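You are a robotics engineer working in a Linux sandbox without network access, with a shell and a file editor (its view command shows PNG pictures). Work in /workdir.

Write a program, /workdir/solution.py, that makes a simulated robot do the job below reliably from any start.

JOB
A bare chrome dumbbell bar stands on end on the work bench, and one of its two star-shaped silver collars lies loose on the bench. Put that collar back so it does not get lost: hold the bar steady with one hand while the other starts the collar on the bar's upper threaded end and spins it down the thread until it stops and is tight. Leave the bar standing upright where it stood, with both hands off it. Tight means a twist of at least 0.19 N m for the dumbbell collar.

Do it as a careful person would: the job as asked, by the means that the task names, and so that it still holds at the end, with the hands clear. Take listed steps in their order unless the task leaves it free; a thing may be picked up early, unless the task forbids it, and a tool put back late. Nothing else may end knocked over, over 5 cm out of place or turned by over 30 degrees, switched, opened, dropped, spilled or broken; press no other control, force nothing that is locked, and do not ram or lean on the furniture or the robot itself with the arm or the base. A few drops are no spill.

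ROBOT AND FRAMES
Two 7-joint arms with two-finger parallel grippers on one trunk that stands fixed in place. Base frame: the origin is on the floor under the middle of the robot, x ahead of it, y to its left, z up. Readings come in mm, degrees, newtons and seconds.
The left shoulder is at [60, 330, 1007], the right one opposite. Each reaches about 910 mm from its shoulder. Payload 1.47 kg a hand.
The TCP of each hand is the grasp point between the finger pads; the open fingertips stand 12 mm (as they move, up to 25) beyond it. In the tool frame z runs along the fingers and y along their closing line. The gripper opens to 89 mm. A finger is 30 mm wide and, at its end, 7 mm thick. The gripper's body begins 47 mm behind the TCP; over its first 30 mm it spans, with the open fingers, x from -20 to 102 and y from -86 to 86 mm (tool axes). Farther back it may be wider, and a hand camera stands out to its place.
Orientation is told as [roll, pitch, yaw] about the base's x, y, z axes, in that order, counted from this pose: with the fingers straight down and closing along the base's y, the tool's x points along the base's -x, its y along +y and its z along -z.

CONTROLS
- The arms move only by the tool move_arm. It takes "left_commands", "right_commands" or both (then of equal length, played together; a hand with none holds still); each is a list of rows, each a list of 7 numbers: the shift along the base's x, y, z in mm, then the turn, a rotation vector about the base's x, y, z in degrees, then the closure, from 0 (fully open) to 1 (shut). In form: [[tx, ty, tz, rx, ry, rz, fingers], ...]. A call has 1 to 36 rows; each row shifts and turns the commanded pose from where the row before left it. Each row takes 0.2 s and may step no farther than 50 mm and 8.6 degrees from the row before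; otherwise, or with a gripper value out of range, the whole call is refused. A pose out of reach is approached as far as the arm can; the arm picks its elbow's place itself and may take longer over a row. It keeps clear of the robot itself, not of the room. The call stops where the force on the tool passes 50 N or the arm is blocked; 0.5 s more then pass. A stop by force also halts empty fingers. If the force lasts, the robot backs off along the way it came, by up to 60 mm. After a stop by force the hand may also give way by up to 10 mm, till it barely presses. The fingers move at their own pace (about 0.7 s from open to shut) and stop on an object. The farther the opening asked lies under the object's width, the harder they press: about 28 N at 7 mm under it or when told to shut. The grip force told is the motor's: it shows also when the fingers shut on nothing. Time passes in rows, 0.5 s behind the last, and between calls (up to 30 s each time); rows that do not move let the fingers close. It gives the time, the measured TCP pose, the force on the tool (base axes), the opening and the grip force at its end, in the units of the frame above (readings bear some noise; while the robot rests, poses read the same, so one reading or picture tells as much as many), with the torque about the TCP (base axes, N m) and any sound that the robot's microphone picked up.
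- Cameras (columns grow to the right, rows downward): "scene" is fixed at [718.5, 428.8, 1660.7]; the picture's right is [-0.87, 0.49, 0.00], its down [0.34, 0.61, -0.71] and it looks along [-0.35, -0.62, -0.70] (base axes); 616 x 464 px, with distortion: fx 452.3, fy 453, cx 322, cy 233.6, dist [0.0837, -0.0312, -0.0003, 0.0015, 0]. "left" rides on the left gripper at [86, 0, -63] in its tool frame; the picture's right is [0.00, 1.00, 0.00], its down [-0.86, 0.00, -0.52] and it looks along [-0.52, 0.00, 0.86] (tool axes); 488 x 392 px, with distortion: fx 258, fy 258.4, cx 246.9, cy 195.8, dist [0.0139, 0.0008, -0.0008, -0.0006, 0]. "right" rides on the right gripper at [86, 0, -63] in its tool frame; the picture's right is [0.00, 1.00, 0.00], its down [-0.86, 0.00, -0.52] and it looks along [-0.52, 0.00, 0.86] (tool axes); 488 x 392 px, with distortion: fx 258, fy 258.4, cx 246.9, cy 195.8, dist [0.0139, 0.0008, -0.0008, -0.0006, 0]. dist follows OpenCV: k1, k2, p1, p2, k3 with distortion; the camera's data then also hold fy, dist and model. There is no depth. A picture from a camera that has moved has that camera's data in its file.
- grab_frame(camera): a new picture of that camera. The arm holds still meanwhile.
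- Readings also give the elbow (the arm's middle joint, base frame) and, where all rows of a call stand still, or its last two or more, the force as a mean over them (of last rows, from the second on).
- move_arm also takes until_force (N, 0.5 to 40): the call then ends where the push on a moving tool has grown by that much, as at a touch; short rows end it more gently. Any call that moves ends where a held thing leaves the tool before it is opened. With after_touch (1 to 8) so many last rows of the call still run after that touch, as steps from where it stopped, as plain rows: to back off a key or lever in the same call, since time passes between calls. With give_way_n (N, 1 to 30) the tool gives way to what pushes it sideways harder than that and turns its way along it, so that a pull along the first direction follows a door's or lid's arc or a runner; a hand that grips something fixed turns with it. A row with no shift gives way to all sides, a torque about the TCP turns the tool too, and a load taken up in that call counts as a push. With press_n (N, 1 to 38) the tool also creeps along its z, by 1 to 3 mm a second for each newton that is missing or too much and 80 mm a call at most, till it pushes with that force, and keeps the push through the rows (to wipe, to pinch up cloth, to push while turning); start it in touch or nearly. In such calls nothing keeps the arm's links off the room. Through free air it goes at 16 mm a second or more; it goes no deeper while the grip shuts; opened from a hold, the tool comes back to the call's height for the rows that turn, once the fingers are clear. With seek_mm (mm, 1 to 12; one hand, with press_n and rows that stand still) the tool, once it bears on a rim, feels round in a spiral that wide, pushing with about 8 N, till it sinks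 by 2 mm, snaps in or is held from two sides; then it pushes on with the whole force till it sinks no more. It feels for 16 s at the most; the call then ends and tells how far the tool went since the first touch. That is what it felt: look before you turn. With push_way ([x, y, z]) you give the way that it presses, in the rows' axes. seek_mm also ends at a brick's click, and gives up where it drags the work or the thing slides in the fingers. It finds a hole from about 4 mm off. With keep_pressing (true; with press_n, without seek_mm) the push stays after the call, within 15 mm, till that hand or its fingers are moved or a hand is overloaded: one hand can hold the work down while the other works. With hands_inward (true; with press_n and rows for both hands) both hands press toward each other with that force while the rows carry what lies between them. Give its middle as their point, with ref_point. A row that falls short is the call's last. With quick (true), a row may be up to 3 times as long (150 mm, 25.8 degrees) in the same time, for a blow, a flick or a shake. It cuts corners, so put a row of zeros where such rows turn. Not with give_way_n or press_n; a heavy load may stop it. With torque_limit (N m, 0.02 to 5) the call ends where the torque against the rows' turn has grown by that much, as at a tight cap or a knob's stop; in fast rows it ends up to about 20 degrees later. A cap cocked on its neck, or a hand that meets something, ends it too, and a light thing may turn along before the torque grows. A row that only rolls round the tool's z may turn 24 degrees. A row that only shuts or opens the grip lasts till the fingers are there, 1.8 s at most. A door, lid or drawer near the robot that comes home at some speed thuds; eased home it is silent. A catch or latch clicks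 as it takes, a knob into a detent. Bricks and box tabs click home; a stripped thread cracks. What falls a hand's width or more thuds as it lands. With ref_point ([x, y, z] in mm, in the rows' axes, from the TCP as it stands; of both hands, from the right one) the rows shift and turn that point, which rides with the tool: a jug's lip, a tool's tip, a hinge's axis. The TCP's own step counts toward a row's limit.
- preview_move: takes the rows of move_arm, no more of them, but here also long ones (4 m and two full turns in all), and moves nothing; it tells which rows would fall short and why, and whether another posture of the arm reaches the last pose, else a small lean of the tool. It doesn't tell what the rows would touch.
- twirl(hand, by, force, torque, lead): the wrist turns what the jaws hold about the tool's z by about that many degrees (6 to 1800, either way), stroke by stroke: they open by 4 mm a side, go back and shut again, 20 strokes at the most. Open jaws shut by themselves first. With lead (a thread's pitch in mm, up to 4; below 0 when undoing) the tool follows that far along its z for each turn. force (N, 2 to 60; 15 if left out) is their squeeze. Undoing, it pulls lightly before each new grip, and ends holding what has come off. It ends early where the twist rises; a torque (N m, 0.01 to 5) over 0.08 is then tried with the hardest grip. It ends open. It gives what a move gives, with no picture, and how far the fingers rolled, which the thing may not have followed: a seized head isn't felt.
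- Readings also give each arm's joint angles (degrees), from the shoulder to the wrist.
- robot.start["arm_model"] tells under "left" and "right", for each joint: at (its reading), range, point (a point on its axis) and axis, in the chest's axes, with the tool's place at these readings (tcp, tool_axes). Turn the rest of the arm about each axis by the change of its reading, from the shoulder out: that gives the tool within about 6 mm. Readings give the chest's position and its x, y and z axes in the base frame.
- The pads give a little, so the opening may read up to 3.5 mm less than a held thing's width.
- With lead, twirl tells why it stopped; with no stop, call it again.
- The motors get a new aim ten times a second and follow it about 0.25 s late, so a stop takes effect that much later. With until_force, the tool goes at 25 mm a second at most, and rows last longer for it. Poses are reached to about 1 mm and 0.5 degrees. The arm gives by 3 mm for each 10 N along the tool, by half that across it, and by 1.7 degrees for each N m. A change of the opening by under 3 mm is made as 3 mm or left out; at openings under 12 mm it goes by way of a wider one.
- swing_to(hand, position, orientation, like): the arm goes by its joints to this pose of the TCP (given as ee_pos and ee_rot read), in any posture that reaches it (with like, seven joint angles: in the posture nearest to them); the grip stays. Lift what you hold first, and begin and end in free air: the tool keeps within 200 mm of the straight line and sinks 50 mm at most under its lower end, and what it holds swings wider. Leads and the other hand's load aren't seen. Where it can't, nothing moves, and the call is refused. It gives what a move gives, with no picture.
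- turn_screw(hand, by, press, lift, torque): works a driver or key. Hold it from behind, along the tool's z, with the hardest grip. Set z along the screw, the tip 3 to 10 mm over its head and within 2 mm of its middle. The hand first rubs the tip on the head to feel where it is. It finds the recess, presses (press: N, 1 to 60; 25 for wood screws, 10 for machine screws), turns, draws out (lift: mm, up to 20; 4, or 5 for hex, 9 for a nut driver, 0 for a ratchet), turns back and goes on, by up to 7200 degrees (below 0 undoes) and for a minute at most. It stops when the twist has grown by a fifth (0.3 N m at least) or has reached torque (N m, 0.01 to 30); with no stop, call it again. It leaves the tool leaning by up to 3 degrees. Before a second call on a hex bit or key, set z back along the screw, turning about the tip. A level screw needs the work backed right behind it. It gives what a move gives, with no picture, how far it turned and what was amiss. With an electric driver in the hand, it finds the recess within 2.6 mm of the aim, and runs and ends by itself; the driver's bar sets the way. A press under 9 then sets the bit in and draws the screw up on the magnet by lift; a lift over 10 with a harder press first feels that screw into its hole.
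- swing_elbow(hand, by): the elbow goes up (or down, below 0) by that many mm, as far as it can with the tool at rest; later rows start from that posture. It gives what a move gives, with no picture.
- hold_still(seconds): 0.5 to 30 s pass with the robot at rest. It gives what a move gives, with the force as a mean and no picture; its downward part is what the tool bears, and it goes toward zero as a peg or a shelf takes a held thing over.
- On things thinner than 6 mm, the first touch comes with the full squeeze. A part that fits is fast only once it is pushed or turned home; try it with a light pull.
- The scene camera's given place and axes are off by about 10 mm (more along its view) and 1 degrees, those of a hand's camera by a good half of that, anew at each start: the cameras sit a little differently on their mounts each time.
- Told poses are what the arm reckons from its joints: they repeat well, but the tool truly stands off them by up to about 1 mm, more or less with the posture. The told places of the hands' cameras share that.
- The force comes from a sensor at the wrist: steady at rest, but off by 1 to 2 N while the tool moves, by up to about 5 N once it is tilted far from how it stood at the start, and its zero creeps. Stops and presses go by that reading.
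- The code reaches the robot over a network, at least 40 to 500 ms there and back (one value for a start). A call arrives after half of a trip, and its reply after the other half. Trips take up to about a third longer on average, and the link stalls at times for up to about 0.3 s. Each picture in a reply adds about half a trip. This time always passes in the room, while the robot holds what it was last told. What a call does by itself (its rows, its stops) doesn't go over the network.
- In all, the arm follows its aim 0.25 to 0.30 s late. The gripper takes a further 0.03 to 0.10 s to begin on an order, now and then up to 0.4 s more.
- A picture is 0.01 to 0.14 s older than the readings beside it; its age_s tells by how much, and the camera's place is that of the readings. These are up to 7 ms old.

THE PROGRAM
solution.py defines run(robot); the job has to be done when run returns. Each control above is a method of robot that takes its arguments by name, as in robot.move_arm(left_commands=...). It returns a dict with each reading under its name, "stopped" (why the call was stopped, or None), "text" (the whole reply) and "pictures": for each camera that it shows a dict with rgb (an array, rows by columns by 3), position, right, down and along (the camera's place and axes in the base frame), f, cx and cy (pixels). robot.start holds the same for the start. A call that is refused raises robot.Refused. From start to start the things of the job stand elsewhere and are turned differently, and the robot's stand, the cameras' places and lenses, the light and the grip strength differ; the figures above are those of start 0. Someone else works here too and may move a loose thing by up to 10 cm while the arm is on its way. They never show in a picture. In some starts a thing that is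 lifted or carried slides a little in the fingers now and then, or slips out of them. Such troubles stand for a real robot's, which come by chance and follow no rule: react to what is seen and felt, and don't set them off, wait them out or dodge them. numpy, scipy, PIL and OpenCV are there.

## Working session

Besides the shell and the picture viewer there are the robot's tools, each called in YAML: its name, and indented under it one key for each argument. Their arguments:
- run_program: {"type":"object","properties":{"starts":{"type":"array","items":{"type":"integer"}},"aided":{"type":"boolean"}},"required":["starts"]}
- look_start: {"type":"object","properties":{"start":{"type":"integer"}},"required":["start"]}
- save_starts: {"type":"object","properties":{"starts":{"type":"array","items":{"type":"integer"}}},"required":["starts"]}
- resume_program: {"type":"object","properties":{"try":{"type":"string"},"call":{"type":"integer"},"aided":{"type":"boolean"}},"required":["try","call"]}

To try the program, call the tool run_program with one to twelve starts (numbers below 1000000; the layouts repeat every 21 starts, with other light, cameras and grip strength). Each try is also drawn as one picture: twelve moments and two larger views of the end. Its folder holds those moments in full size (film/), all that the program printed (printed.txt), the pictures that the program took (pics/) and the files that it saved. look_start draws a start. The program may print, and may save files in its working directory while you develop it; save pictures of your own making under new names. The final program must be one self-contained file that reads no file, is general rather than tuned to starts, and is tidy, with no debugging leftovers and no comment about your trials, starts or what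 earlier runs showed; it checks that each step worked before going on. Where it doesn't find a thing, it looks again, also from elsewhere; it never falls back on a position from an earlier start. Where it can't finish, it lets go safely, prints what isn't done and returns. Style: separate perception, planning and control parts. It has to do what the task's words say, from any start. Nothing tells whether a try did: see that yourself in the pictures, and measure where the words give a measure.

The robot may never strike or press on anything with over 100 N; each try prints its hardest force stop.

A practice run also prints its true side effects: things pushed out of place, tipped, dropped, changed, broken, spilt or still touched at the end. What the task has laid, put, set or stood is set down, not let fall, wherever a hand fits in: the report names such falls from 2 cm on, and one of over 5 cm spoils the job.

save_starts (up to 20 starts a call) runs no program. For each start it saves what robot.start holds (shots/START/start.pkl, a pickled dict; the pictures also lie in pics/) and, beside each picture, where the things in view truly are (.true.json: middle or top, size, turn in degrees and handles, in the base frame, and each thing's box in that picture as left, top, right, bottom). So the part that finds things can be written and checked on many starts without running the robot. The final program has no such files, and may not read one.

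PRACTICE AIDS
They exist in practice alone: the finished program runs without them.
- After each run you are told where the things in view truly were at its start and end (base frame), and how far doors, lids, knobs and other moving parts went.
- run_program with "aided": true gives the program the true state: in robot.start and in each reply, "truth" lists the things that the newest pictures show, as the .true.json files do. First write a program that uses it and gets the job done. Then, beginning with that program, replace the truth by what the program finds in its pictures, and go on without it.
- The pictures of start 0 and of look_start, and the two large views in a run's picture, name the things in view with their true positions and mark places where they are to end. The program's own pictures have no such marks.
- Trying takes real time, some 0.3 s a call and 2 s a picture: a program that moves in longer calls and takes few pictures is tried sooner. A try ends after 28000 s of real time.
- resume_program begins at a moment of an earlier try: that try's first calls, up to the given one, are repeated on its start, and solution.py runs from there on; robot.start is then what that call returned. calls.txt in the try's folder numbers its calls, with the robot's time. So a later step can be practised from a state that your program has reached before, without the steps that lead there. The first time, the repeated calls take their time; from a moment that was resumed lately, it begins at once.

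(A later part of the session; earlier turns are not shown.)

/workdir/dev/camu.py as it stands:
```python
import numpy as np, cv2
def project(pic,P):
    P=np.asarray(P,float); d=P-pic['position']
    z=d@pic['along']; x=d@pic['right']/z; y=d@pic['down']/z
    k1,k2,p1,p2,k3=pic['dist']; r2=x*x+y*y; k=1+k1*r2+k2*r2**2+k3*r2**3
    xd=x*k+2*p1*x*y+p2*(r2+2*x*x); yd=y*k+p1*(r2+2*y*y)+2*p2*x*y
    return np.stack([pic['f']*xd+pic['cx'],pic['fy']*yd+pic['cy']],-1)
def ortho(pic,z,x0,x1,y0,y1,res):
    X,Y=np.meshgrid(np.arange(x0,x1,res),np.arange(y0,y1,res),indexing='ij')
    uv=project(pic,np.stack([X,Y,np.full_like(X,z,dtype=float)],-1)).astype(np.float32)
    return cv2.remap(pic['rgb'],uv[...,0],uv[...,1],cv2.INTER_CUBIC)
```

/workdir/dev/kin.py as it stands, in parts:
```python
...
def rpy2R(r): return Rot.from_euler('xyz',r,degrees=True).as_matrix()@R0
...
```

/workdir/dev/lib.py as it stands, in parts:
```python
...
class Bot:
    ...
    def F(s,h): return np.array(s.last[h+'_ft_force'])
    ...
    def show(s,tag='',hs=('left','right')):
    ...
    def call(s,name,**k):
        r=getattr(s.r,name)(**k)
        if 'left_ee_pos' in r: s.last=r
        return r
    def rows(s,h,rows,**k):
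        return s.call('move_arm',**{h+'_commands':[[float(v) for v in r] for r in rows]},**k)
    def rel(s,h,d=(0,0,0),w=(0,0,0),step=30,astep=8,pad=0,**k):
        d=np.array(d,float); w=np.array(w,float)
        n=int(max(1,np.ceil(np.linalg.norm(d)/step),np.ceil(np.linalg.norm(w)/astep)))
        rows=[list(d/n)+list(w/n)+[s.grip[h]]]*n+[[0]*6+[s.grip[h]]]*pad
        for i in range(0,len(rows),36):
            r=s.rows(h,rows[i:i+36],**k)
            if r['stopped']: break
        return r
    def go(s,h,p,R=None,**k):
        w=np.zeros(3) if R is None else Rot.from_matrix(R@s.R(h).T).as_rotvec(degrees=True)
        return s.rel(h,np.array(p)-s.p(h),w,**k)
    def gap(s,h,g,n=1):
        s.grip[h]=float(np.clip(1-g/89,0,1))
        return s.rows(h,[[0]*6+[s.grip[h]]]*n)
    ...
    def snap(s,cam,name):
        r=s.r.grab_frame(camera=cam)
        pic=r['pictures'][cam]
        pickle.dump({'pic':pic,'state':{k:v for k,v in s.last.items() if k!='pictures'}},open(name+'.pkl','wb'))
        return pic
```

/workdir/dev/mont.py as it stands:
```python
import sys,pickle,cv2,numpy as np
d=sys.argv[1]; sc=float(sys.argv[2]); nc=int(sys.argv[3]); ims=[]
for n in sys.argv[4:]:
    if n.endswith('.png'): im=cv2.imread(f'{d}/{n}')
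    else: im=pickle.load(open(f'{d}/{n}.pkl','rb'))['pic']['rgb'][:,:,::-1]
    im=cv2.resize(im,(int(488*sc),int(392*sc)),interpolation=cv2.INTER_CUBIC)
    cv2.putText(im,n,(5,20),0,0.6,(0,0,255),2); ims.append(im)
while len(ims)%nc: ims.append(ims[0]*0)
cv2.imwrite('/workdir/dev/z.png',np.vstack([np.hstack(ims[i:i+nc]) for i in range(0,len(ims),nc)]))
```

```bash
cd /workdir; d=$(ls -d runs/* | tail -1); cat $d/printed.txt | cut -c1-200; tail -3 $d/calls.txt; python3 dev/mont.py $d 1.3 3 l1 l2 l3 l4 l5 s1
```

```text
r2         t=5.2 r p=[447.2, -38.3, 958.5] rot=[25.6, -88.5, 19.1] F=[-0.3, -0.3, 0.1] T=[-0.04, -0.03, 0.01] gap=88.8 g=0.0 q=[40.0, 30.2, -11.0, 154.7, -14.4, -94.3, -175.1]
    ['right hand out of reach, approached as far as the arm can: row 13 (row 13: joint 6, 7 at its end (1 is at the shoulder); short by 4.0 mm and 1.0 degrees)']
    truth [('ell', [554.0, 69.0, 940.0], 155.0, 0), ('lar', [670.0, 150.0, 769.0], 0.0, 0)]
l          t=13.8 l p=[670.2, 149.1, 809.6] rot=[0.2, 0.2, 30.0] F=[-0.1, 0.1, 0.0] T=[-0.03, -0.01, 0.0] gap=72.0 g=0.0 q=[28.8, 43.5, -16.6, 82.3, 13.7, 56.4, -141.1]
l          t=15.1 l p=[670.4, 150.0, 790.7] rot=[0.1, 0.1, 30.0] F=[-0.1, -0.2, 0.2] T=[0.02, 0.0, 0.0] gap=72.0 g=0.1 q=[28.3, 45.1, -16.0, 82.9, 13.9, 54.1, -141.4]
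touch      t=18.0 l p=[670.8, 150.0, 777.8] rot=[0.1, 0.1, 30.0] F=[-0.1, 0.4, 0.7] T=[-0.05, 0.02, -0.01] gap=72.0 g=0.1 q=[27.9, 46.3, -15.4, 83.0, 14.0, 52.7, -141.5]
   STOPPED stopped in row 11 (left hand): the force on the tool changed by as much as was asked; the commanded pose now lies on the row's line, as far along as t
l          t=19.1 l p=[669.0, 150.3, 784.9] rot=[-0.2, -0.3, 30.0] F=[0.0, -0.1, 0.3] T=[0.01, 0.01, 0.0] gap=72.0 g=0.0 q=[28.2, 45.0, -15.6, 84.2, 13.8, 52.4, -141.4]
grip30     t=22.5 l p=[670.4, 150.1, 785.1] rot=[0.2, 0.1, 30.0] F=[-0.1, -0.3, 0.2] T=[0.04, -0.01, 0.0] gap=60.1 g=25.1 q=[28.0, 45.6, -15.5, 82.8, 13.7, 53.6, -141.2]
grip20     t=26.2 l p=[670.0, 149.4, 784.8] rot=[-0.2, -0.2, 19.8] F=[0.2, 0.1, 0.1] T=[-0.01, 0.01, -0.01] gap=59.6 g=24.9 q=[26.4, 44.9, -13.1, 83.7, 11.7, 52.5, -150.4]
    truth [('ell', [554.0, 69.0, 940.0], 155.0, 0), ('lar', [670.0, 149.0, 769.0], 0.0, 0)]
grip10     t=30.2 l p=[670.0, 150.1, 785.2] rot=[0.0, 0.0, 10.0] F=[0.1, -0.1, 0.1] T=[0.01, 0.02, 0.0] gap=59.6 g=24.7 q=[24.6, 44.8, -10.9, 83.4, 9.7, 52.7, -159.1]
    truth [('ell', [554.0, 69.0, 940.0], 155.0, 0), ('lar', [670.0, 150.0, 769.0], 0.0, 0)]
grip0      t=34.1 l p=[670.0, 150.0, 784.5] rot=[0.1, 0.5, 0.1] F=[-0.1, -0.3, 0.2] T=[0.04, -0.02, 0.0] gap=60.1 g=23.8 q=[22.8, 45.0, -8.6, 82.7, 7.6, 53.4, -167.9]
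grip30     t=38.6 l p=[670.4, 149.9, 785.0] rot=[-0.1, -0.1, 29.9] F=[0.1, -0.1, 0.0] T=[0.02, 0.0, -0.01] gap=60.1 g=25.2 q=[27.8, 45.3, -15.2, 83.4, 13.5, 53.0, -141.3]
up         t=40.1 l p=[669.4, 150.2, 845.2] rot=[0.0, -0.1, 30.0] F=[-0.1, 0.0, -1.0] T=[-0.01, -0.02, -0.01] gap=60.1 g=25.2 q=[27.7, 40.1, -15.4, 81.6, 11.4, 59.7, -140.0]
    truth [('ell', [554.0, 69.0, 940.0], 155.0, 0)]
up         t=44.6 l p=[520.6, 219.3, 1165.7] rot=[0.0, 0.0, 29.9] F=[-0.1, -0.2, -1.3] T=[0.01, 0.0, 0.01] gap=60.1 g=25.2 q=[29.8, 2.7, -17.0, 81.0, 0.8, 96.4, -137.2]
    truth [('ell', [554.0, 69.0, 940.0], 155.0, 0), ('lar', [521.0, 219.0, 1150.0], 0.0, 0)]
r0         t=50.0 r p=[554.0, 69.1, 955.5] rot=[93.7, -90.0, -48.7] F=[-0.1, -0.2, 0.0] T=[-0.01, -0.03, 0.01] gap=23.7 g=25.0 q=[52.1, 43.5, -20.8, 124.2, -8.2, -77.9, -163.8]
over       t=52.1 l p=[554.0, 69.1, 1159.7] rot=[0.0, -0.1, 59.9] F=[0.1, -0.1, -1.3] T=[0.0, 0.02, 0.0] gap=60.1 g=24.6 q=[38.3, 24.4, -17.1, 53.1, 7.1, 103.3, -95.8]
    truth [('ell', [554.0, 69.0, 940.0], 155.0, 0), ('lar', [554.0, 69.0, 1144.0], 30.0, 0)]
over       t=53.0 l p=[554.1, 69.1, 1155.2] rot=[0.0, -0.1, 59.9] F=[-0.1, 0.3, -1.1] T=[-0.06, -0.01, 0.0] gap=60.1 g=25.4 q=[38.5, 23.8, -17.0, 54.9, 6.8, 102.1, -95.8]
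    truth [('ell', [554.0, 69.0, 940.0], 155.0, 0), ('lar', [554.0, 69.0, 1139.0], 30.0, 0)]
touch      t=56.4 l p=[553.9, 69.3, 1144.2] rot=[0.0, -0.2, 59.9] F=[0.7, 0.2, 0.5] T=[0.06, 0.22, -0.04] gap=60.1 g=24.8 q=[39.1, 22.2, -16.9, 59.2, 6.2, 99.3, -95.7]
touch      t=56.4 r p=[553.9, 69.1, 955.5] rot=[112.1, -90.0, -67.1] F=[0.6, -0.3, 0.1] T=[-0.01, -0.3, 0.07] gap=23.7 g=25.2 q=[52.1, 43.5, -20.9, 124.2, -8.3, -77.9, -163.9]
   STOPPED stopped in row 12 (left hand): the force on the tool changed by as much as was asked; the commanded pose now lies on the row's line, as far along as t
    truth [('ell', [554.0, 69.0, 940.0], 155.0, 0), ('lar', [554.0, 69.0, 1128.0], 30.0, 0)]
38 56.4 s move_arm
39 56.5 s grab_frame
40 56.8 s grab_frame
```

View /workdir/dev/z.png

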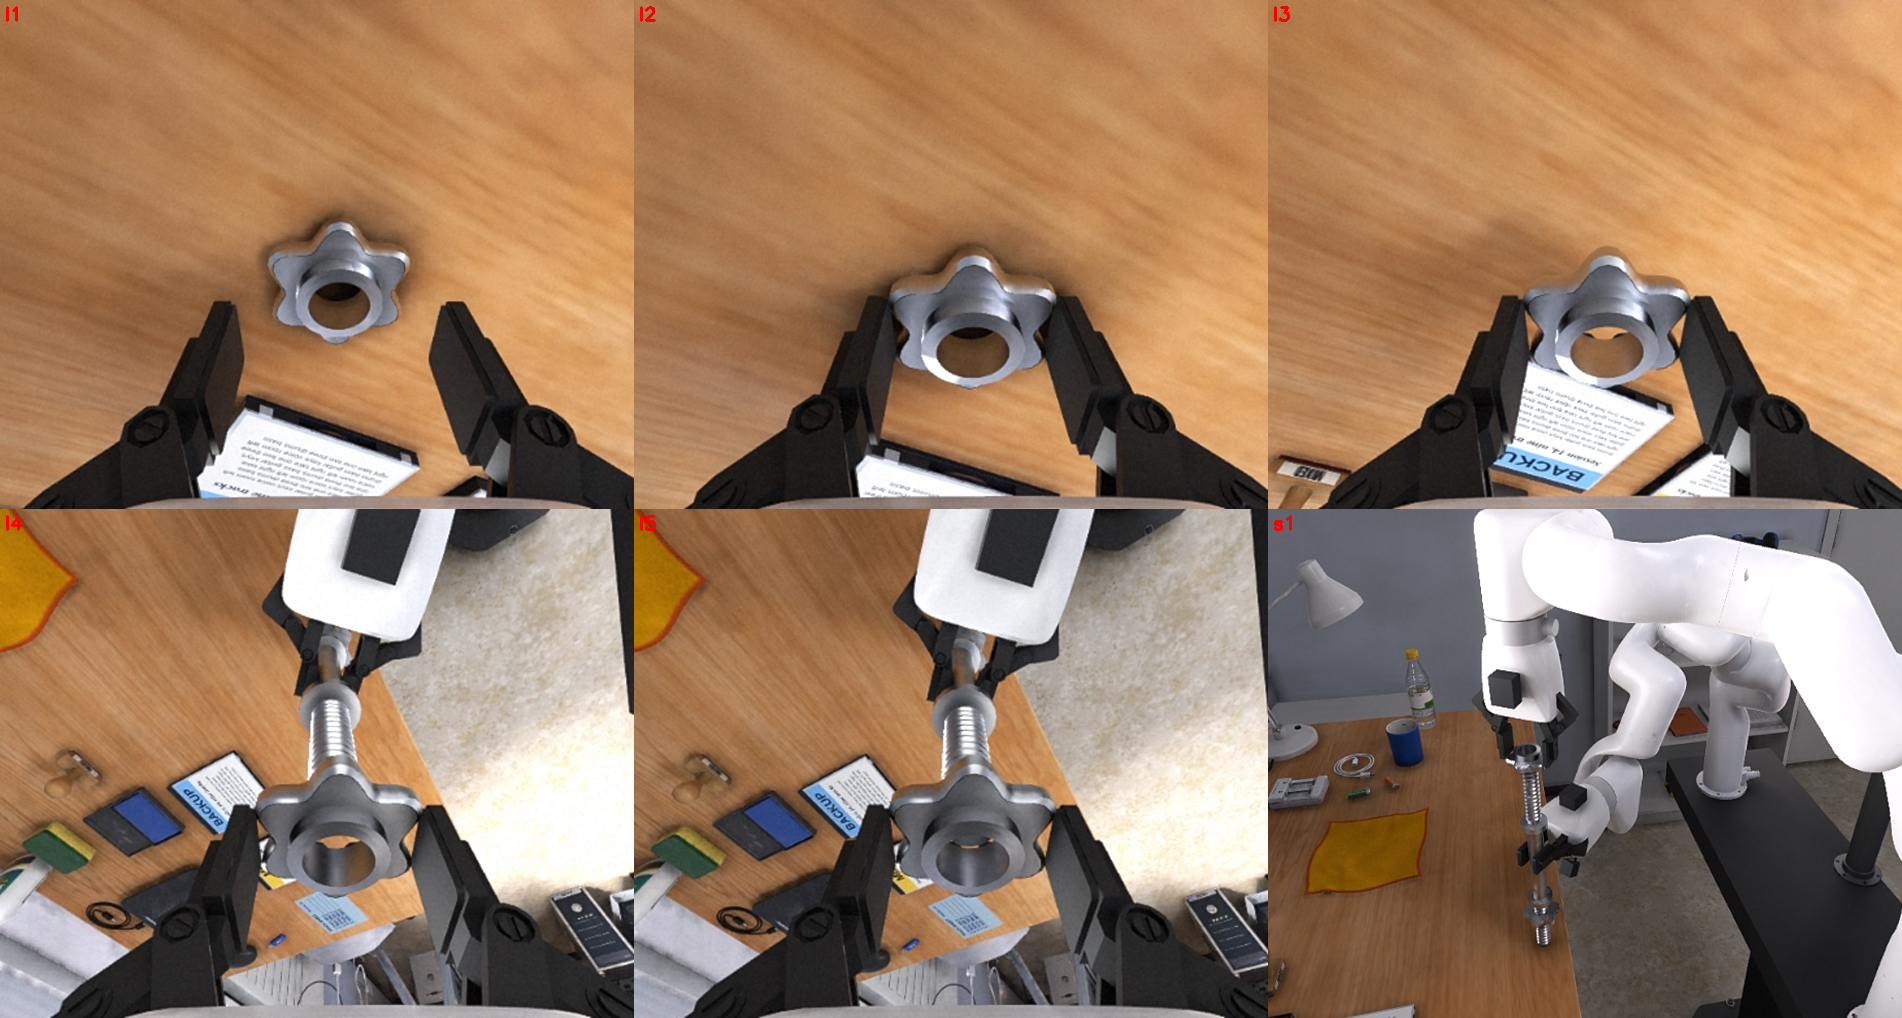

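```bash
cd /workdir; cat > solution.py <<'EOF'
import sys
sys.path.insert(0,'/workdir/dev')
from lib import *
def run(robot):
    b=Bot(robot); b.grip={'left':1.,'right':1.}
    L=('left',); Rr=('right',)
    b.call('hold_still',seconds=0.5); b.show('0')
    for k in range(4):
        b.rel('left',w=[0,0,-15],astep=8); b.show('cw',L)
    b.rel('left',[0,0,1]); b.show('pull')
    b.rel('left',[0,0,-1]); b.show('back')
    r=b.call('twirl',hand='left',by=360,force=15,lead=4); b.show('twirl'); print(r['text'])
    b.snap('left','l1')
    r=b.call('twirl',hand='left',by=360,force=15,lead=4); b.show('twirl')
    b.snap('left','l2')
EOF
```

```text
(no output)
```

resume_program:
  try: "006_start19"
  call: 39
  aided: true

```text
start 19: the program ran to its end; ended at 120 s after 11 calls; force stops 0; side effects: dumbbell low is still touched; picture: runs/007_start19/film.png
truly, at the start (base frame, mm): lower dumbbell middle [554.0, 69.0, 940.0], turned 155.0 degrees
truly, at the end (base frame, mm): lower dumbbell middle [554.0, 69.0, 940.0], turned 151.0 degrees; dumbbell collar middle [554.0, 69.0, 1114.0], turned -30.0 degrees; dumbbell collar middle [554.0, 69.0, 830.0], turned 151.0 degrees; backup disc case lid middle [830.0, 210.0, 770.0], turned to -0.0 degrees (shut 0.0, open 170.0); backup disc case middle [836.0, 210.0, 764.0], turned -90.0 degrees
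truly, parts that move: backup disc case lid turns from 0 (shut) to 170 (open) degrees: -0 at the start, -0 to -0 on the way, -0 at the end; mix disc case lid turns from 0 (shut) to 170 (open) degrees: -0 at the start, -0 to -0 on the way, -0 at the end
40.0], 154.0, 0), ('lar', [554.0, 69.0, 1127.0], -30.0, 0)]
pull       t=63.1 l p=[554.5, 69.0, 1143.0] rot=[0.0, -0.1, 0.3] F=[-0.6, 0.4, -5.4] T=[0.0, -0.01, -0.02] gap=60.1 g=25.2 q=[32.9, 21.6, -7.5, 59.7, 2.7, 98.8, -153.3]
pull       t=63.1 r p=[554.1, 68.7, 955.7] rot=[85.5, -90.0, -40.6] F=[0.6, -0.6, 0.4] T=[-0.06, -0.04, 0.0] gap=23.2 g=25.2 q=[52.1, 43.5, -20.9, 124.2, -8.3, -77.9, -163.9]
back       t=64.1 l p=[554.5, 69.0, 1143.0] rot=[0.0, -0.1, 0.3] F=[-1.1, 0.2, -5.6] T=[0.12, 0.03, 0.01] gap=60.1 g=24.9 q=[32.9, 21.6, -7.5, 59.7, 2.7, 98.8, -153.3]
back       t=64.1 r p=[554.1, 68.7, 955.7] rot=[85.6, -90.0, -40.7] F=[1.5, -0.4, 0.3] T=[-0.13, -0.16, -0.01] gap=23.2 g=24.9 q=[52.1, 43.5, -20.9, 124.2, -8.3, -77.9, -163.9]
twirl      t=91.8 l p=[554.3, 69.1, 1138.0] rot=[-0.1, 0.3, -0.1] F=[0.0, -0.1, 0.2] T=[0.01, 0.01, -0.01] gap=75.6 g=0.0 q=[18.3, 21.7, 13.8, 60.8, -4.9, 98.2, -149.6]
twirl      t=91.8 r p=[554.0, 68.7, 955.7] rot=[7.8, -90.0, 37.4] F=[0.4, -0.5, 0.2] T=[-0.08, -0.1, -0.01] gap=23.2 g=24.9 q=[52.1, 43.5, -20.9, 124.2, -8.3, -77.8, -163.9]
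    ['fingers rolled: 360.0', 'strokes: 3']
    truth [('ell', [554.0, 69.0, 940.0], 151.0, 0), ('lar', [554.0, 69.0, 1120.0], -30.0, 0)]
t: 91.8
left_ee_pos: [554.3, 69.1, 1138.0]
left_ee_rot: [-0.1, 0.3, -0.1]
left_ft_force: [0.0, -0.1, 0.2]
left_mean force: [-0.18, 0.14, -0.69]
left_ft_torque: [0.01, 0.01, -0.01]
left_finger_gap: 75.6
left_grasp_force: 0.0
left_joint angles: [18.3, 21.7, 13.8, 60.8, -4.9, 98.2, -149.6]
left_elbow: [204.0, 268.9, 1260.1]
right_ee_pos: [554.0, 68.7, 955.7]
right_ee_rot: [7.8, -90.0, 37.4]
right_ft_force: [0.4, -0.5, 0.2]
right_mean force: [0.52, -0.6, 0.41]
right_ft_torque: [-0.08, -0.1, -0.01]
right_finger_gap: 23.2
right_grasp_force: 24.9
right_joint angles: [52.1, 43.5, -20.9, 124.2, -8.3, -77.8, -163.9]
right_elbow: [220.2, -154.0, 1186.0]
chest position: [0.1, -0.0, 1007.0]
chest axes: [[1.0, 0.0, 0.0], [0.0, 1.0, 0.0], [0.0, 0.0, 1.0]]
fingers rolled: 360.0
strokes: 3
twirl      t=119.8 l p=[553.2, 69.2, 1133.2] rot=[0.4, 0.3, -0.3] F=[-0.2, 0.0, -0.2] T=[-0.02, -0.03, -0.01] gap=75.6 g=0.1 q=[13.6, 21.9, 21.1, 62.1, -8.0, 97.8, -148.1]
twirl      t=119.8 r p=[553.9, 68.7, 955.7] rot=[9.2, -90.0, 35.9] F=[0.2, -0.4, 0.2] T=[-0.08, -0.07, -0.03] gap=23.2 g=25.3 q=[52.2, 43.4, -20.9, 124.2, -8.3, -77.8, -163.9]
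    ['fingers rolled: 360.0', 'strokes: 3']
    truth [('ell', [554.0, 69.0, 940.0], 151.0, 0), ('lar', [554.0, 69.0, 1114.0], -30.0, 0)]
```

```bash
cd /workdir; d=$(ls -d runs/* | tail -1); echo $d; cat $d/printed.txt | cut -c1-300; tail -3 $d/calls.txt; python3 dev/mont.py $d 1.3 2 l1 l2
```

```text
runs/007_start19
0          t=57.8 l p=[553.8, 69.2, 1144.1] rot=[0.0, -0.2, 59.9] F=[0.3, 0.5, -0.2] T=[-0.03, -0.17, 0.01] gap=60.1 g=24.8 q=[39.1, 22.2, -16.9, 59.2, 6.2, 99.4, -95.7]
0          t=57.8 r p=[553.8, 68.7, 955.7] rot=[146.6, -90.0, -101.7] F=[-1.1, -0.6, 0.6] T=[-0.08, 0.15, 0.02] gap=23.2 g=25.6 q=[52.1, 43.5, -20.9, 124.2, -8.3, -78.0, -163.9]
    truth [('ell', [554.0, 69.0, 940.0], 154.0, 0), ('lar', [554.0, 69.0, 1128.0], 30.0, 0)]
cw         t=58.9 l p=[554.0, 69.0, 1143.8] rot=[0.0, -0.2, 45.3] F=[0.6, 0.2, -2.5] T=[-0.01, -0.13, 0.02] gap=60.1 g=25.4 q=[37.6, 22.0, -14.5, 59.3, 5.3, 99.2, -109.7]
    truth [('ell', [554.0, 69.0, 940.0], 154.0, 0), ('lar', [554.0, 69.0, 1128.0], 15.0, 0)]
cw         t=60.0 l p=[554.3, 69.1, 1143.6] rot=[0.1, -0.1, 30.1] F=[-1.1, 0.8, -2.6] T=[-0.04, 0.02, -0.02] gap=60.1 g=24.6 q=[36.0, 21.9, -12.1, 59.4, 4.4, 99.1, -124.5]
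    truth [('ell', [554.0, 69.0, 940.0], 154.0, 0), ('lar', [554.0, 69.0, 1127.0], 0.0, 0)]
cw         t=61.1 l p=[554.0, 69.2, 1143.2] rot=[0.0, -0.2, 15.2] F=[0.7, 0.2, -4.0] T=[-0.04, -0.08, 0.03] gap=60.1 g=25.3 q=[34.5, 21.5, -9.8, 60.0, 3.5, 98.7, -138.9]
    truth [('ell', [554.0, 69.0, 940.0], 154.0, 0), ('lar', [554.0, 69.0, 1127.0], -15.0, 0)]
cw         t=62.2 l p=[554.3, 69.1, 1142.9] rot=[0.0, -0.1, 0.3] F=[-0.3, 0.4, -3.8] T=[0.02, -0.05, 0.03] gap=60.1 g=24.8 q=[32.9, 21.5, -7.5, 59.8, 2.7, 98.7, -153.4]
    truth [('ell', [554.0, 69.0, 940.0], 154.0, 0), ('lar', [554.0, 69.0, 1127.0], -30.0, 0)]
pull       t=63.1 l p=[554.5, 69.0, 1143.0] rot=[0.0, -0.1, 0.3] F=[-0.6, 0.4, -5.4] T=[0.0, -0.01, -0.02] gap=60.1 g=25.2 q=[32.9, 21.6, -7.5, 59.7, 2.7, 98.8, -153.3]
pull       t=63.1 r p=[554.1, 68.7, 955.7] rot=[85.5, -90.0, -40.6] F=[0.6, -0.6, 0.4] T=[-0.06, -0.04, 0.0] gap=23.2 g=25.2 q=[52.1, 43.5, -20.9, 124.2, -8.3, -77.9, -163.9]
back       t=64.1 l p=[554.5, 69.0, 1143.0] rot=[0.0, -0.1, 0.3] F=[-1.1, 0.2, -5.6] T=[0.12, 0.03, 0.01] gap=60.1 g=24.9 q=[32.9, 21.6, -7.5, 59.7, 2.7, 98.8, -153.3]
back       t=64.1 r p=[554.1, 68.7, 955.7] rot=[85.6, -90.0, -40.7] F=[1.5, -0.4, 0.3] T=[-0.13, -0.16, -0.01] gap=23.2 g=24.9 q=[52.1, 43.5, -20.9, 124.2, -8.3, -77.9, -163.9]
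twirl      t=91.8 l p=[554.3, 69.1, 1138.0] rot=[-0.1, 0.3, -0.1] F=[0.0, -0.1, 0.2] T=[0.01, 0.01, -0.01] gap=75.6 g=0.0 q=[18.3, 21.7, 13.8, 60.8, -4.9, 98.2, -149.6]
twirl      t=91.8 r p=[554.0, 68.7, 955.7] rot=[7.8, -90.0, 37.4] F=[0.4, -0.5, 0.2] T=[-0.08, -0.1, -0.01] gap=23.2 g=24.9 q=[52.1, 43.5, -20.9, 124.2, -8.3, -77.8, -163.9]
    ['fingers rolled: 360.0', 'strokes: 3']
    truth [('ell', [554.0, 69.0, 940.0], 151.0, 0), ('lar', [554.0, 69.0, 1120.0], -30.0, 0)]
t: 91.8
left_ee_pos: [554.3, 69.1, 1138.0]
left_ee_rot: [-0.1, 0.3, -0.1]
left_ft_force: [0.0, -0.1, 0.2]
left_mean force: [-0.18, 0.14, -0.69]
left_ft_torque: [0.01, 0.01, -0.01]
left_finger_gap: 75.6
left_grasp_force: 0.0
left_joint angles: [18.3, 21.7, 13.8, 60.8, -4.9, 98.2, -149.6]
left_elbow: [204.0, 268.9, 1260.1]
right_ee_pos: [554.0, 68.7, 955.7]
right_ee_rot: [7.8, -90.0, 37.4]
right_ft_force: [0.4, -0.5, 0.2]
right_mean force: [0.52, -0.6, 0.41]
right_ft_torque: [-0.08, -0.1, -0.01]
right_finger_gap: 23.2
right_grasp_force: 24.9
right_joint angles: [52.1, 43.5, -20.9, 124.2, -8.3, -77.8, -163.9]
right_elbow: [220.2, -154.0, 1186.0]
chest position: [0.1, -0.0, 1007.0]
chest axes: [[1.0, 0.0, 0.0], [0.0, 1.0, 0.0], [0.0, 0.0, 1.0]]
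fingers rolled: 360.0
strokes: 3
twirl      t=119.8 l p=[553.2, 69.2, 1133.2] rot=[0.4, 0.3, -0.3] F=[-0.2, 0.0, -0.2] T=[-0.02, -0.03, -0.01] gap=75.6 g=0.1 q=[13.6, 21.9, 21.1, 62.1, -8.0, 97.8, -148.1]
twirl      t=119.8 r p=[553.9, 68.7, 955.7] rot=[9.2, -90.0, 35.9] F=[0.2, -0.4, 0.2] T=[-0.08, -0.07, -0.03] gap=23.2 g=25.3 q=[52.2, 43.4, -20.9, 124.2, -8.3, -77.8, -163.9]
    ['fingers rolled: 360.0', 'strokes: 3']
    truth [('ell', [554.0, 69.0, 940.0], 151.0, 0), ('lar', [554.0, 69.0, 1114.0], -30.0, 0)]
48 91.9 s grab_frame
49 119.8 s twirl
50 119.9 s grab_frame
```

View /workdir/dev/z.png

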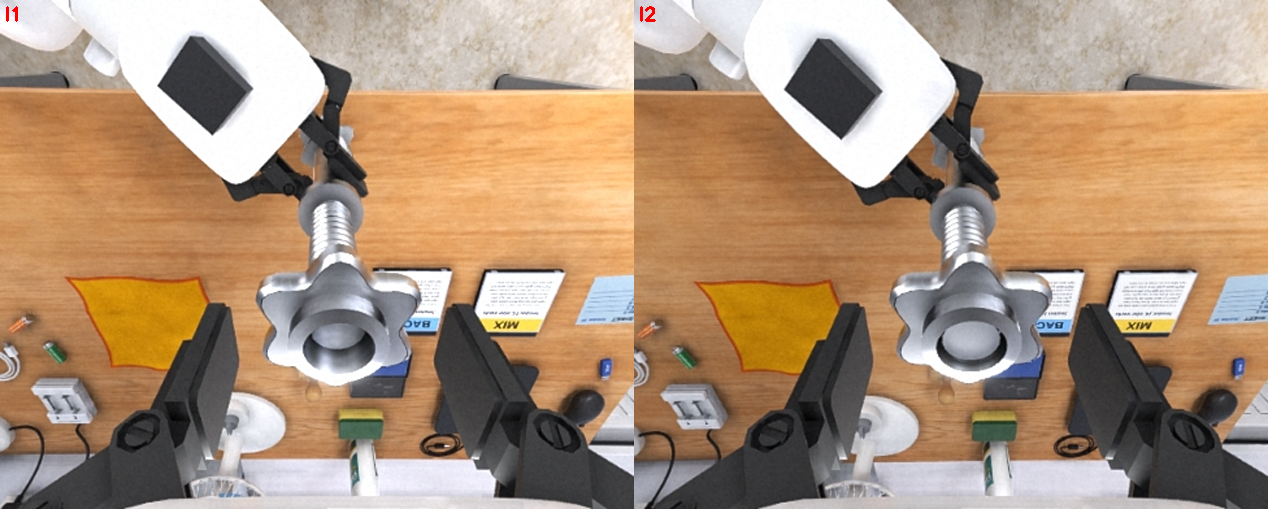

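```bash
cd /workdir; cat > solution.py <<'EOF'
import sys
sys.path.insert(0,'/workdir/dev')
from lib import *
def run(robot):
    b=Bot(robot); b.grip={'left':1-76/89,'right':1.}
    L=('left',); Rr=('right',)
    c=1114.
    P=6.35
    for k in range(24):
        b.rel('left',w=[0,0,240],astep=24)
        b.go('left',[554,69,c+(17 if c>1070 else 22)],rpy2R([0,0,240])); b.show('pre',L)
        b.gap('left',0); b.show('grip',L)
        r=b.rel('left',[0,0,-P*240/360],w=[0,0,-120],astep=8,torque_limit=0.12) if False else b.rows('left',[[0,0,-P*8/360,0,0,-8,1]]*30,torque_limit=0.12)
        b.show('turn%d'%k)
        c-=P*240/360
        if r['stopped']: break
        b.gap('left',72)
        if k%4==3: b.snap('left','l%d'%k)
    b.snap('left','le'); b.snap('scene','se'); b.show('end')
EOF
```

```text
(no output)
```

resume_program:
  try: "007_start19"
  call: 50
  aided: true

```text
start 19: the program ran to its end; ended at 347 s after 79 calls; force stops 0; side effects: dumbbell low is still touched; dumbbell low collar a is still touched; picture: runs/008_start19/film.png
truly, at the start (base frame, mm): lower dumbbell middle [554.0, 69.0, 940.0], turned 155.0 degrees
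truly, at the end (base frame, mm): lower dumbbell middle [554.0, 69.0, 940.0], turned 151.0 degrees; dumbbell collar middle [554.0, 69.0, 1050.0], turned 40.0 degrees; dumbbell collar middle [554.0, 69.0, 830.0], turned 151.0 degrees; backup disc case lid middle [830.0, 210.0, 770.0], turned to -0.0 degrees (shut 0.0, open 170.0); backup disc case middle [836.0, 210.0, 764.0], turned -90.0 degrees
truly, parts that move: backup disc case lid turns from 0 (shut) to 170 (open) degrees: -0 at the start, -0 to -0 on the way, -0 at the end
 0.05, 0.0] gap=60.1 g=25.3 q=[10.7, 17.9, 21.8, 76.7, -6.5, 86.6, -148.1]
turn12     t=319.7 r p=[553.9, 68.8, 955.7] rot=[85.7, -90.0, -40.8] F=[-0.5, -0.2, -0.4] T=[0.08, -0.17, -0.05] gap=23.2 g=25.0 q=[52.2, 43.5, -21.0, 124.2, -8.1, -77.9, -163.9]
    truth [('ell', [554.0, 69.0, 940.0], 150.0, 0), ('lar', [554.0, 69.0, 1057.0], 91.0, 0)]
pre        t=324.5 l p=[553.9, 68.6, 1081.1] rot=[-0.1, 0.3, -120.5] F=[0.1, 0.1, 0.1] T=[-0.02, 0.04, 0.0] gap=72.4 g=0.1 q=[30.4, 17.2, -3.0, 76.3, 0.6, 86.7, 86.9]
grip       t=326.1 l p=[553.8, 68.8, 1081.2] rot=[-0.2, 0.3, -120.5] F=[-0.2, 0.1, -0.2] T=[-0.03, -0.01, 0.0] gap=60.1 g=24.7 q=[30.4, 17.2, -3.0, 76.2, 0.6, 86.7, 87.0]
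turn13     t=333.7 l p=[553.9, 69.6, 1076.9] rot=[-0.1, 0.1, -0.4] F=[0.9, -0.1, -0.2] T=[-0.05, -0.01, -0.04] gap=60.1 g=24.7 q=[8.9, 18.1, 24.0, 77.3, -7.1, 86.1, -148.1]
turn13     t=333.7 r p=[553.5, 68.9, 955.7] rot=[-131.2, -90.0, 176.2] F=[-0.3, 0.0, -0.3] T=[-0.09, -0.09, 0.01] gap=23.2 g=25.4 q=[52.3, 43.5, -21.0, 124.2, -8.2, -78.0, -163.9]
    truth [('ell', [554.0, 69.0, 940.0], 150.0, 0), ('lar', [554.0, 69.0, 1053.0], -148.0, 0)]
pre        t=339.3 l p=[554.1, 69.6, 1076.8] rot=[0.0, 0.0, -120.3] F=[0.2, 0.0, 0.2] T=[-0.02, 0.04, 0.0] gap=72.4 g=0.0 q=[28.8, 16.8, -1.3, 77.6, 0.4, 85.6, 87.2]
grip       t=341.2 l p=[553.9, 69.2, 1076.9] rot=[-0.1, 0.3, -120.4] F=[0.4, 0.4, 0.2] T=[-0.05, 0.04, -0.04] gap=60.1 g=24.4 q=[29.0, 16.9, -1.3, 77.4, 0.0, 85.7, 87.4]
turn14     t=346.4 l p=[553.9, 69.3, 1073.6] rot=[0.1, 0.4, 68.1] F=[-0.3, 1.0, -0.2] T=[-0.1, 0.05, -0.24] gap=60.1 g=24.6 q=[17.2, 17.2, 13.2, 78.0, -3.5, 85.3, -81.8]
turn14     t=346.4 r p=[553.8, 68.9, 955.7] rot=[114.3, -90.0, -69.0] F=[0.0, -0.8, 0.3] T=[0.05, -0.01, 0.29] gap=23.2 g=24.9 q=[52.0, 43.6, -21.0, 124.0, -8.8, -78.1, -163.6]
   STOPPED stopped in row 23 (left hand): the torque grew by the amount asked; the commanded pose is now the measured one
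    truth [('ell', [554.0, 69.0, 940.0], 151.0, 0), ('lar', [554.0, 69.0, 1050.0], 40.0, 0)]
end        t=346.4 l p=[553.9, 69.3, 1073.6] rot=[0.1, 0.4, 68.1] F=[-0.3, 1.0, -0.2] T=[-0.1, 0.05, -0.24] gap=60.1 g=24.6 q=[17.2, 17.2, 13.2, 78.0, -3.5, 85.3, -81.8]
end        t=346.4 r p=[553.8, 68.9, 955.7] rot=[114.3, -90.0, -69.0] F=[0.0, -0.8, 0.3] T=[0.05, -0.01, 0.29] gap=23.2 g=24.9 q=[52.0, 43.6, -21.0, 124.0, -8.8, -78.1, -163.6]
   STOPPED stopped in row 23 (left hand): the torque grew by the amount asked; the commanded pose is now the measured one
```

```bash
cd /workdir; d=$(ls -d runs/* | tail -1); echo $d; cat $d/printed.txt | cut -c1-200 | grep -v '^pre' | sed 's/ q=.*//' ; tail -3 $d/calls.txt; python3 dev/mont.py $d 1.3 2 le se
```

```text
runs/008_start19
    truth [('ell', [554.0, 69.0, 940.0], 151.0, 0), ('lar', [554.0, 69.0, 1114.0], -30.0, 0)]
grip       t=125.5 l p=[553.8, 69.1, 1131.8] rot=[-0.2, 0.2, -120.4] F=[-0.1, 0.1, 2.9] T=[0.06, 0.02, 0.01] gap=60.1 g=24.6
turn0      t=133.1 l p=[554.2, 68.9, 1127.3] rot=[-0.1, 0.1, -0.5] F=[0.1, 0.5, 0.2] T=[-0.18, -0.04, -0.05] gap=60.1 g=24.5
turn0      t=133.1 r p=[553.9, 68.6, 955.8] rot=[62.0, -90.0, -17.0] F=[-0.6, -0.9, 0.5] T=[0.14, -0.12, -0.02] gap=23.2 g=25.0
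    truth [('ell', [554.0, 69.0, 940.0], 151.0, 0), ('lar', [554.0, 69.0, 1109.0], 90.0, 0)]
grip       t=140.3 l p=[553.7, 68.7, 1127.4] rot=[0.0, -0.1, -120.1] F=[-0.1, 0.1, 2.9] T=[0.09, 0.05, 0.0] gap=60.1 g=24.9
turn1      t=147.9 l p=[554.6, 69.0, 1123.0] rot=[0.0, 0.2, -0.1] F=[0.0, 0.2, 0.0] T=[-0.03, -0.03, -0.02] gap=60.1 g=25.0
turn1      t=147.9 r p=[553.9, 68.6, 955.7] rot=[89.6, -90.0, -44.7] F=[-0.7, -0.8, 0.7] T=[-0.1, -0.04, -0.09] gap=23.2 g=24.4
    truth [('ell', [554.0, 69.0, 940.0], 151.0, 0), ('lar', [554.0, 69.0, 1105.0], -150.0, 0)]
grip       t=155.1 l p=[553.8, 68.8, 1122.4] rot=[0.0, 0.1, -120.3] F=[-0.2, -0.1, 2.7] T=[0.03, 0.01, -0.01] gap=60.1 g=25.2
turn2      t=163.1 l p=[554.4, 69.0, 1118.0] rot=[0.1, 0.2, -0.2] F=[-0.5, 0.0, 0.3] T=[0.02, -0.05, 0.02] gap=60.1 g=24.4
turn2      t=163.1 r p=[553.9, 68.6, 955.7] rot=[69.7, -90.0, -24.7] F=[-0.6, -0.6, 0.2] T=[-0.1, 0.02, -0.15] gap=23.2 g=24.5
    truth [('ell', [554.0, 69.0, 940.0], 150.0, 0), ('lar', [554.0, 69.0, 1101.0], -30.0, 0)]
    truth [('ell', [554.0, 69.0, 940.0], 151.0, 0), ('lar', [554.0, 69.0, 1101.0], -30.0, 0)]
grip       t=171.2 l p=[554.3, 69.5, 1117.9] rot=[0.3, -0.1, -120.2] F=[-0.4, -0.3, -2.0] T=[0.0, -0.03, 0.0] gap=60.1 g=24.6
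    truth [('ell', [554.0, 69.0, 940.0], 150.0, 0), ('lar', [554.0, 69.0, 1101.0], -30.0, 0)]
turn3      t=180.3 l p=[554.8, 69.4, 1113.5] rot=[0.3, 0.1, 0.0] F=[-0.9, -0.3, -3.3] T=[-0.02, 0.04, 0.06] gap=60.1 g=24.5
turn3      t=180.3 r p=[554.4, 68.9, 955.8] rot=[39.4, -90.0, 5.4] F=[0.6, -0.3, 1.0] T=[-0.04, -0.1, -0.13] gap=23.2 g=25.8
    truth [('ell', [554.0, 69.0, 940.0], 150.0, 0), ('lar', [555.0, 69.0, 1097.0], 90.0, 0)]
    truth [('ell', [554.0, 69.0, 940.0], 150.0, 0), ('lar', [554.0, 69.0, 1096.0], 90.0, 0)]
grip       t=187.9 l p=[554.0, 69.5, 1114.2] rot=[-0.3, 0.4, -120.3] F=[0.6, -0.9, 0.5] T=[0.1, 0.18, 0.02] gap=60.1 g=25.2
turn4      t=195.5 l p=[554.4, 69.4, 1109.7] rot=[-0.3, 0.5, 0.0] F=[-0.7, -0.2, -1.1] T=[-0.06, -0.03, -0.03] gap=60.1 g=25.0
turn4      t=195.5 r p=[554.2, 68.7, 955.8] rot=[57.6, -90.0, -12.6] F=[0.5, -0.5, 0.7] T=[0.01, -0.15, -0.04] gap=23.2 g=25.3
    truth [('ell', [554.0, 69.0, 940.0], 150.0, 0), ('lar', [555.0, 69.0, 1092.0], -149.0, 0)]
    truth [('ell', [554.0, 69.0, 940.0], 150.0, 0), ('lar', [554.0, 69.0, 1092.0], -149.0, 0)]
grip       t=202.9 l p=[553.9, 69.4, 1110.4] rot=[0.3, 0.1, -120.4] F=[0.3, -0.1, 0.1] T=[0.0, 0.05, 0.0] gap=60.1 g=24.3
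turn5      t=210.9 l p=[554.1, 69.2, 1106.1] rot=[0.3, 0.4, -0.2] F=[-0.7, -0.1, 0.2] T=[0.03, 0.02, -0.01] gap=60.1 g=25.1
turn5      t=210.9 r p=[554.1, 68.8, 955.7] rot=[47.6, -90.0, -2.6] F=[0.3, -0.1, 0.1] T=[-0.04, -0.02, -0.03] gap=23.2 g=24.9
    truth [('ell', [554.0, 69.0, 940.0], 150.0, 0), ('lar', [554.0, 69.0, 1088.0], -29.0, 0)]
grip       t=218.4 l p=[554.2, 69.4, 1106.1] rot=[-0.1, 0.4, -120.3] F=[-0.9, 0.2, 0.4] T=[0.03, 0.04, 0.04] gap=60.1 g=24.6
turn6      t=225.9 l p=[554.1, 69.4, 1101.6] rot=[-0.1, 0.5, -0.2] F=[-1.0, -0.4, 0.2] T=[0.03, -0.01, -0.02] gap=60.1 g=24.2
turn6      t=225.9 r p=[554.2, 68.8, 955.8] rot=[50.6, -90.0, -5.7] F=[0.7, 0.0, 0.2] T=[-0.05, -0.02, -0.08] gap=23.2 g=25.2
    truth [('ell', [554.0, 69.0, 940.0], 150.0, 0), ('lar', [555.0, 69.0, 1084.0], 91.0, 0)]
    truth [('ell', [554.0, 69.0, 940.0], 150.0, 0), ('lar', [554.0, 69.0, 1083.0], 91.0, 0)]
grip       t=234.2 l p=[554.3, 69.2, 1100.9] rot=[-0.4, -0.1, -119.9] F=[-0.2, -0.6, -1.6] T=[-0.05, -0.02, -0.03] gap=60.1 g=25.1
turn7      t=243.7 l p=[554.3, 69.6, 1096.5] rot=[-0.3, 0.2, -0.1] F=[-0.5, -0.3, -3.3] T=[0.01, -0.02, 0.06] gap=60.1 g=24.6
turn7      t=243.7 r p=[554.0, 68.9, 955.7] rot=[49.4, -90.0, -4.5] F=[-0.1, -0.5, 0.9] T=[-0.04, -0.03, -0.12] gap=23.2 g=24.6
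    truth [('ell', [554.0, 69.0, 940.0], 150.0, 0), ('lar', [554.0, 69.0, 1079.0], -149.0, 0)]
grip       t=251.2 l p=[554.1, 69.2, 1097.1] rot=[-0.1, -0.1, -120.2] F=[-0.1, 0.7, -0.4] T=[-0.02, 0.01, 0.0] gap=60.1 g=24.7
turn8      t=259.1 l p=[554.0, 69.2, 1093.0] rot=[0.0, 0.2, -0.1] F=[-0.3, 0.1, -1.2] T=[-0.01, 0.07, 0.0] gap=60.1 g=25.0
turn8      t=259.1 r p=[554.1, 68.7, 955.7] rot=[71.6, -90.0, -26.6] F=[0.7, -0.4, -0.2] T=[0.01, -0.13, 0.0] gap=23.2 g=24.7
    truth [('ell', [554.0, 69.0, 940.0], 150.0, 0), ('lar', [554.0, 69.0, 1075.0], -29.0, 0)]
grip       t=266.4 l p=[554.0, 69.2, 1092.7] rot=[-0.3, -0.1, -119.8] F=[0.7, 0.1, -0.2] T=[0.0, 0.07, -0.02] gap=60.1 g=25.1
turn9      t=274.0 l p=[554.5, 69.3, 1088.4] rot=[-0.2, 0.3, 0.0] F=[-0.2, 0.0, 0.0] T=[0.01, -0.02, 0.02] gap=60.1 g=24.3
turn9      t=274.0 r p=[554.0, 68.8, 955.7] rot=[69.3, -90.0, -24.3] F=[-0.2, -0.3, -0.2] T=[-0.03, -0.05, -0.01] gap=23.2 g=25.5
    truth [('ell', [554.0, 69.0, 940.0], 150.0, 0), ('lar', [554.0, 69.0, 1070.0], 91.0, 0)]
grip       t=281.2 l p=[554.2, 69.4, 1088.8] rot=[-0.1, 0.2, -120.4] F=[0.0, -0.1, 0.2] T=[0.0, 0.02, 0.0] gap=60.1 g=25.4
turn10     t=289.6 l p=[553.9, 69.1, 1084.4] rot=[0.0, 0.3, -0.3] F=[-0.3, 0.2, -0.1] T=[-0.02, -0.01, 0.03] gap=60.1 g=24.4
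turn10     t=289.6 r p=[553.9, 68.8, 955.7] rot=[78.7, -90.0, -33.8] F=[-0.2, 0.1, -0.2] T=[-0.04, -0.03, -0.04] gap=23.2 g=24.6
    truth [('ell', [554.0, 69.0, 940.0], 150.0, 0), ('lar', [554.0, 69.0, 1066.0], -149.0, 0)]
grip       t=297.4 l p=[553.6, 68.9, 1089.5] rot=[-0.1, 0.3, -120.2] F=[0.1, -0.3, -0.1] T=[-0.02, -0.05, -0.03] gap=60.1 g=24.5
turn11     t=305.4 l p=[554.2, 68.4, 1085.4] rot=[0.1, 0.4, -0.4] F=[1.4, 1.2, -0.1] T=[0.02, 0.03, 0.0] gap=60.1 g=25.4
turn11     t=305.4 r p=[553.7, 68.3, 955.8] rot=[141.0, -90.0, -96.1] F=[-1.9, -1.1, 0.5] T=[-0.01, -0.07, -0.07] gap=23.2 g=25.0
    truth [('ell', [554.0, 69.0, 940.0], 150.0, 0), ('lar', [554.0, 68.0, 1062.0], -29.0, 0)]
    truth [('ell', [554.0, 69.0, 940.0], 150.0, 0), ('lar', [554.0, 69.0, 1062.0], -29.0, 0)]
grip       t=313.0 l p=[553.8, 69.4, 1085.7] rot=[-0.2, 0.2, -120.2] F=[0.0, 0.0, 0.0] T=[0.0, 0.03, 0.0] gap=60.1 g=24.6
turn12     t=319.7 l p=[553.9, 69.3, 1081.3] rot=[-0.1, -0.1, 0.0] F=[0.1, 0.1, -0.1] T=[-0.07, 0.05, 0.0] gap=60.1 g=25.3
turn12     t=319.7 r p=[553.9, 68.8, 955.7] rot=[85.7, -90.0, -40.8] F=[-0.5, -0.2, -0.4] T=[0.08, -0.17, -0.05] gap=23.2 g=25.0
    truth [('ell', [554.0, 69.0, 940.0], 150.0, 0), ('lar', [554.0, 69.0, 1057.0], 91.0, 0)]
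grip       t=326.1 l p=[553.8, 68.8, 1081.2] rot=[-0.2, 0.3, -120.5] F=[-0.2, 0.1, -0.2] T=[-0.03, -0.01, 0.0] gap=60.1 g=24.7
turn13     t=333.7 l p=[553.9, 69.6, 1076.9] rot=[-0.1, 0.1, -0.4] F=[0.9, -0.1, -0.2] T=[-0.05, -0.01, -0.04] gap=60.1 g=24.7
turn13     t=333.7 r p=[553.5, 68.9, 955.7] rot=[-131.2, -90.0, 176.2] F=[-0.3, 0.0, -0.3] T=[-0.09, -0.09, 0.01] gap=23.2 g=25.4
    truth [('ell', [554.0, 69.0, 940.0], 150.0, 0), ('lar', [554.0, 69.0, 1053.0], -148.0, 0)]
grip       t=341.2 l p=[553.9, 69.2, 1076.9] rot=[-0.1, 0.3, -120.4] F=[0.4, 0.4, 0.2] T=[-0.05, 0.04, -0.04] gap=60.1 g=24.4
turn14     t=346.4 l p=[553.9, 69.3, 1073.6] rot=[0.1, 0.4, 68.1] F=[-0.3, 1.0, -0.2] T=[-0.1, 0.05, -0.24] gap=60.1 g=24.6
turn14     t=346.4 r p=[553.8, 68.9, 955.7] rot=[114.3, -90.0, -69.0] F=[0.0, -0.8, 0.3] T=[0.05, -0.01, 0.29] gap=23.2 g=24.9
   STOPPED stopped in row 23 (left hand): the torque grew by the amount asked; the commanded pose is now the measured one
    truth [('ell', [554.0, 69.0, 940.0], 151.0, 0), ('lar', [554.0, 69.0, 1050.0], 40.0, 0)]
end        t=346.4 l p=[553.9, 69.3, 1073.6] rot=[0.1, 0.4, 68.1] F=[-0.3, 1.0, -0.2] T=[-0.1, 0.05, -0.24] gap=60.1 g=24.6
end        t=346.4 r p=[553.8, 68.9, 955.7] rot=[114.3, -90.0, -69.0] F=[0.0, -0.8, 0.3] T=[0.05, -0.01, 0.29] gap=23.2 g=24.9
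   STOPPED stopped in row 23 (left hand): the torque grew by the amount asked; the commanded pose is now the measured one
127 346.4 s move_arm
128 346.6 s grab_frame
129 346.8 s grab_frame
```

View /workdir/dev/z.png

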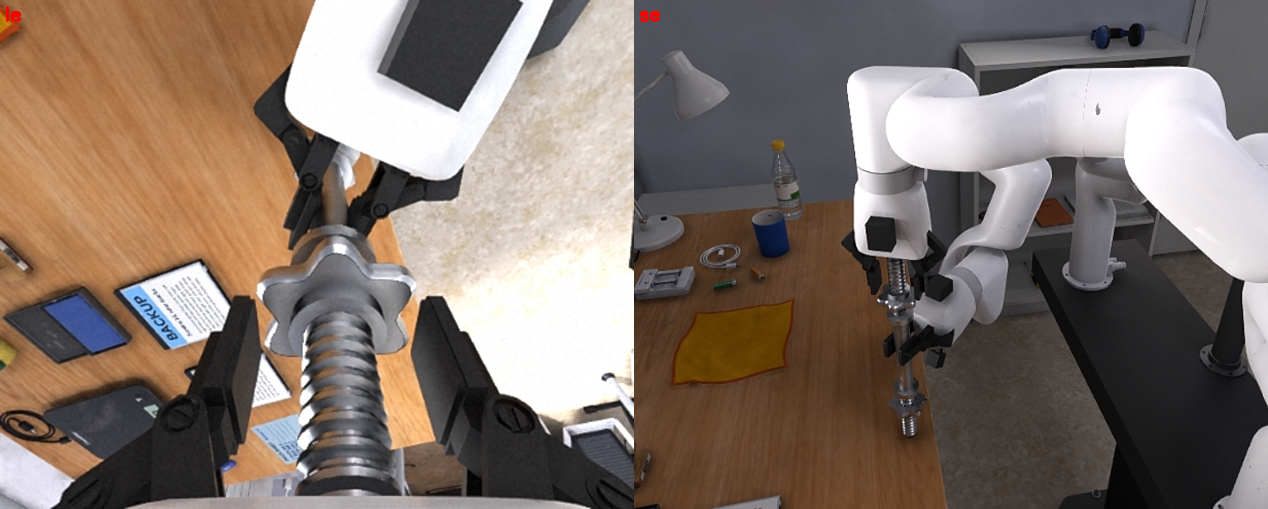

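```bash
cd /workdir; cat > solution.py <<'EOF'
import sys
sys.path.insert(0,'/workdir/dev')
from lib import *
def tq(b,n=5):
    T=[]
    for i in range(n):
        b.call('hold_still',seconds=0.5); T.append([b.T('left')[2],b.T('right')[2],b.F('left')[2]])
    T=np.array(T)
    tr=[(t['centre'][2],t['yaw']) for t in b.last['truth'] if 'dumbbell' in t['name'] and abs(t['centre'][2]-830)>3]
    print('yaw',b.last['left_ee_rot'][2],'T',T.mean(0).round(3),'sd',T.std(0).round(3),tr, b.last['left_grasp_force'],b.last['stopped'])
def run(robot):
    b=Bot(robot); b.grip={'left':1,'right':1.}
    L=('left',); Rr=('right',)
    tq(b); print(b.last['text'])
    b.gap('left',72); tq(b)
    b.gap('left',0); tq(b)
    for k in range(16):
        b.rel('left',w=[0,0,-2]); tq(b,3)
    b.gap('left',72); tq(b)
    b.rel('left',[0,0,-10],step=0.5,until_force=3); b.show('palm',L)
    b.go('left',[554,69,1073.5])
    b.gap('left',0); tq(b)
    for k in range(12):
        b.rel('left',w=[0,0,2 if k<6 else 5]); tq(b,3)
EOF
```

```text
(no output)
```

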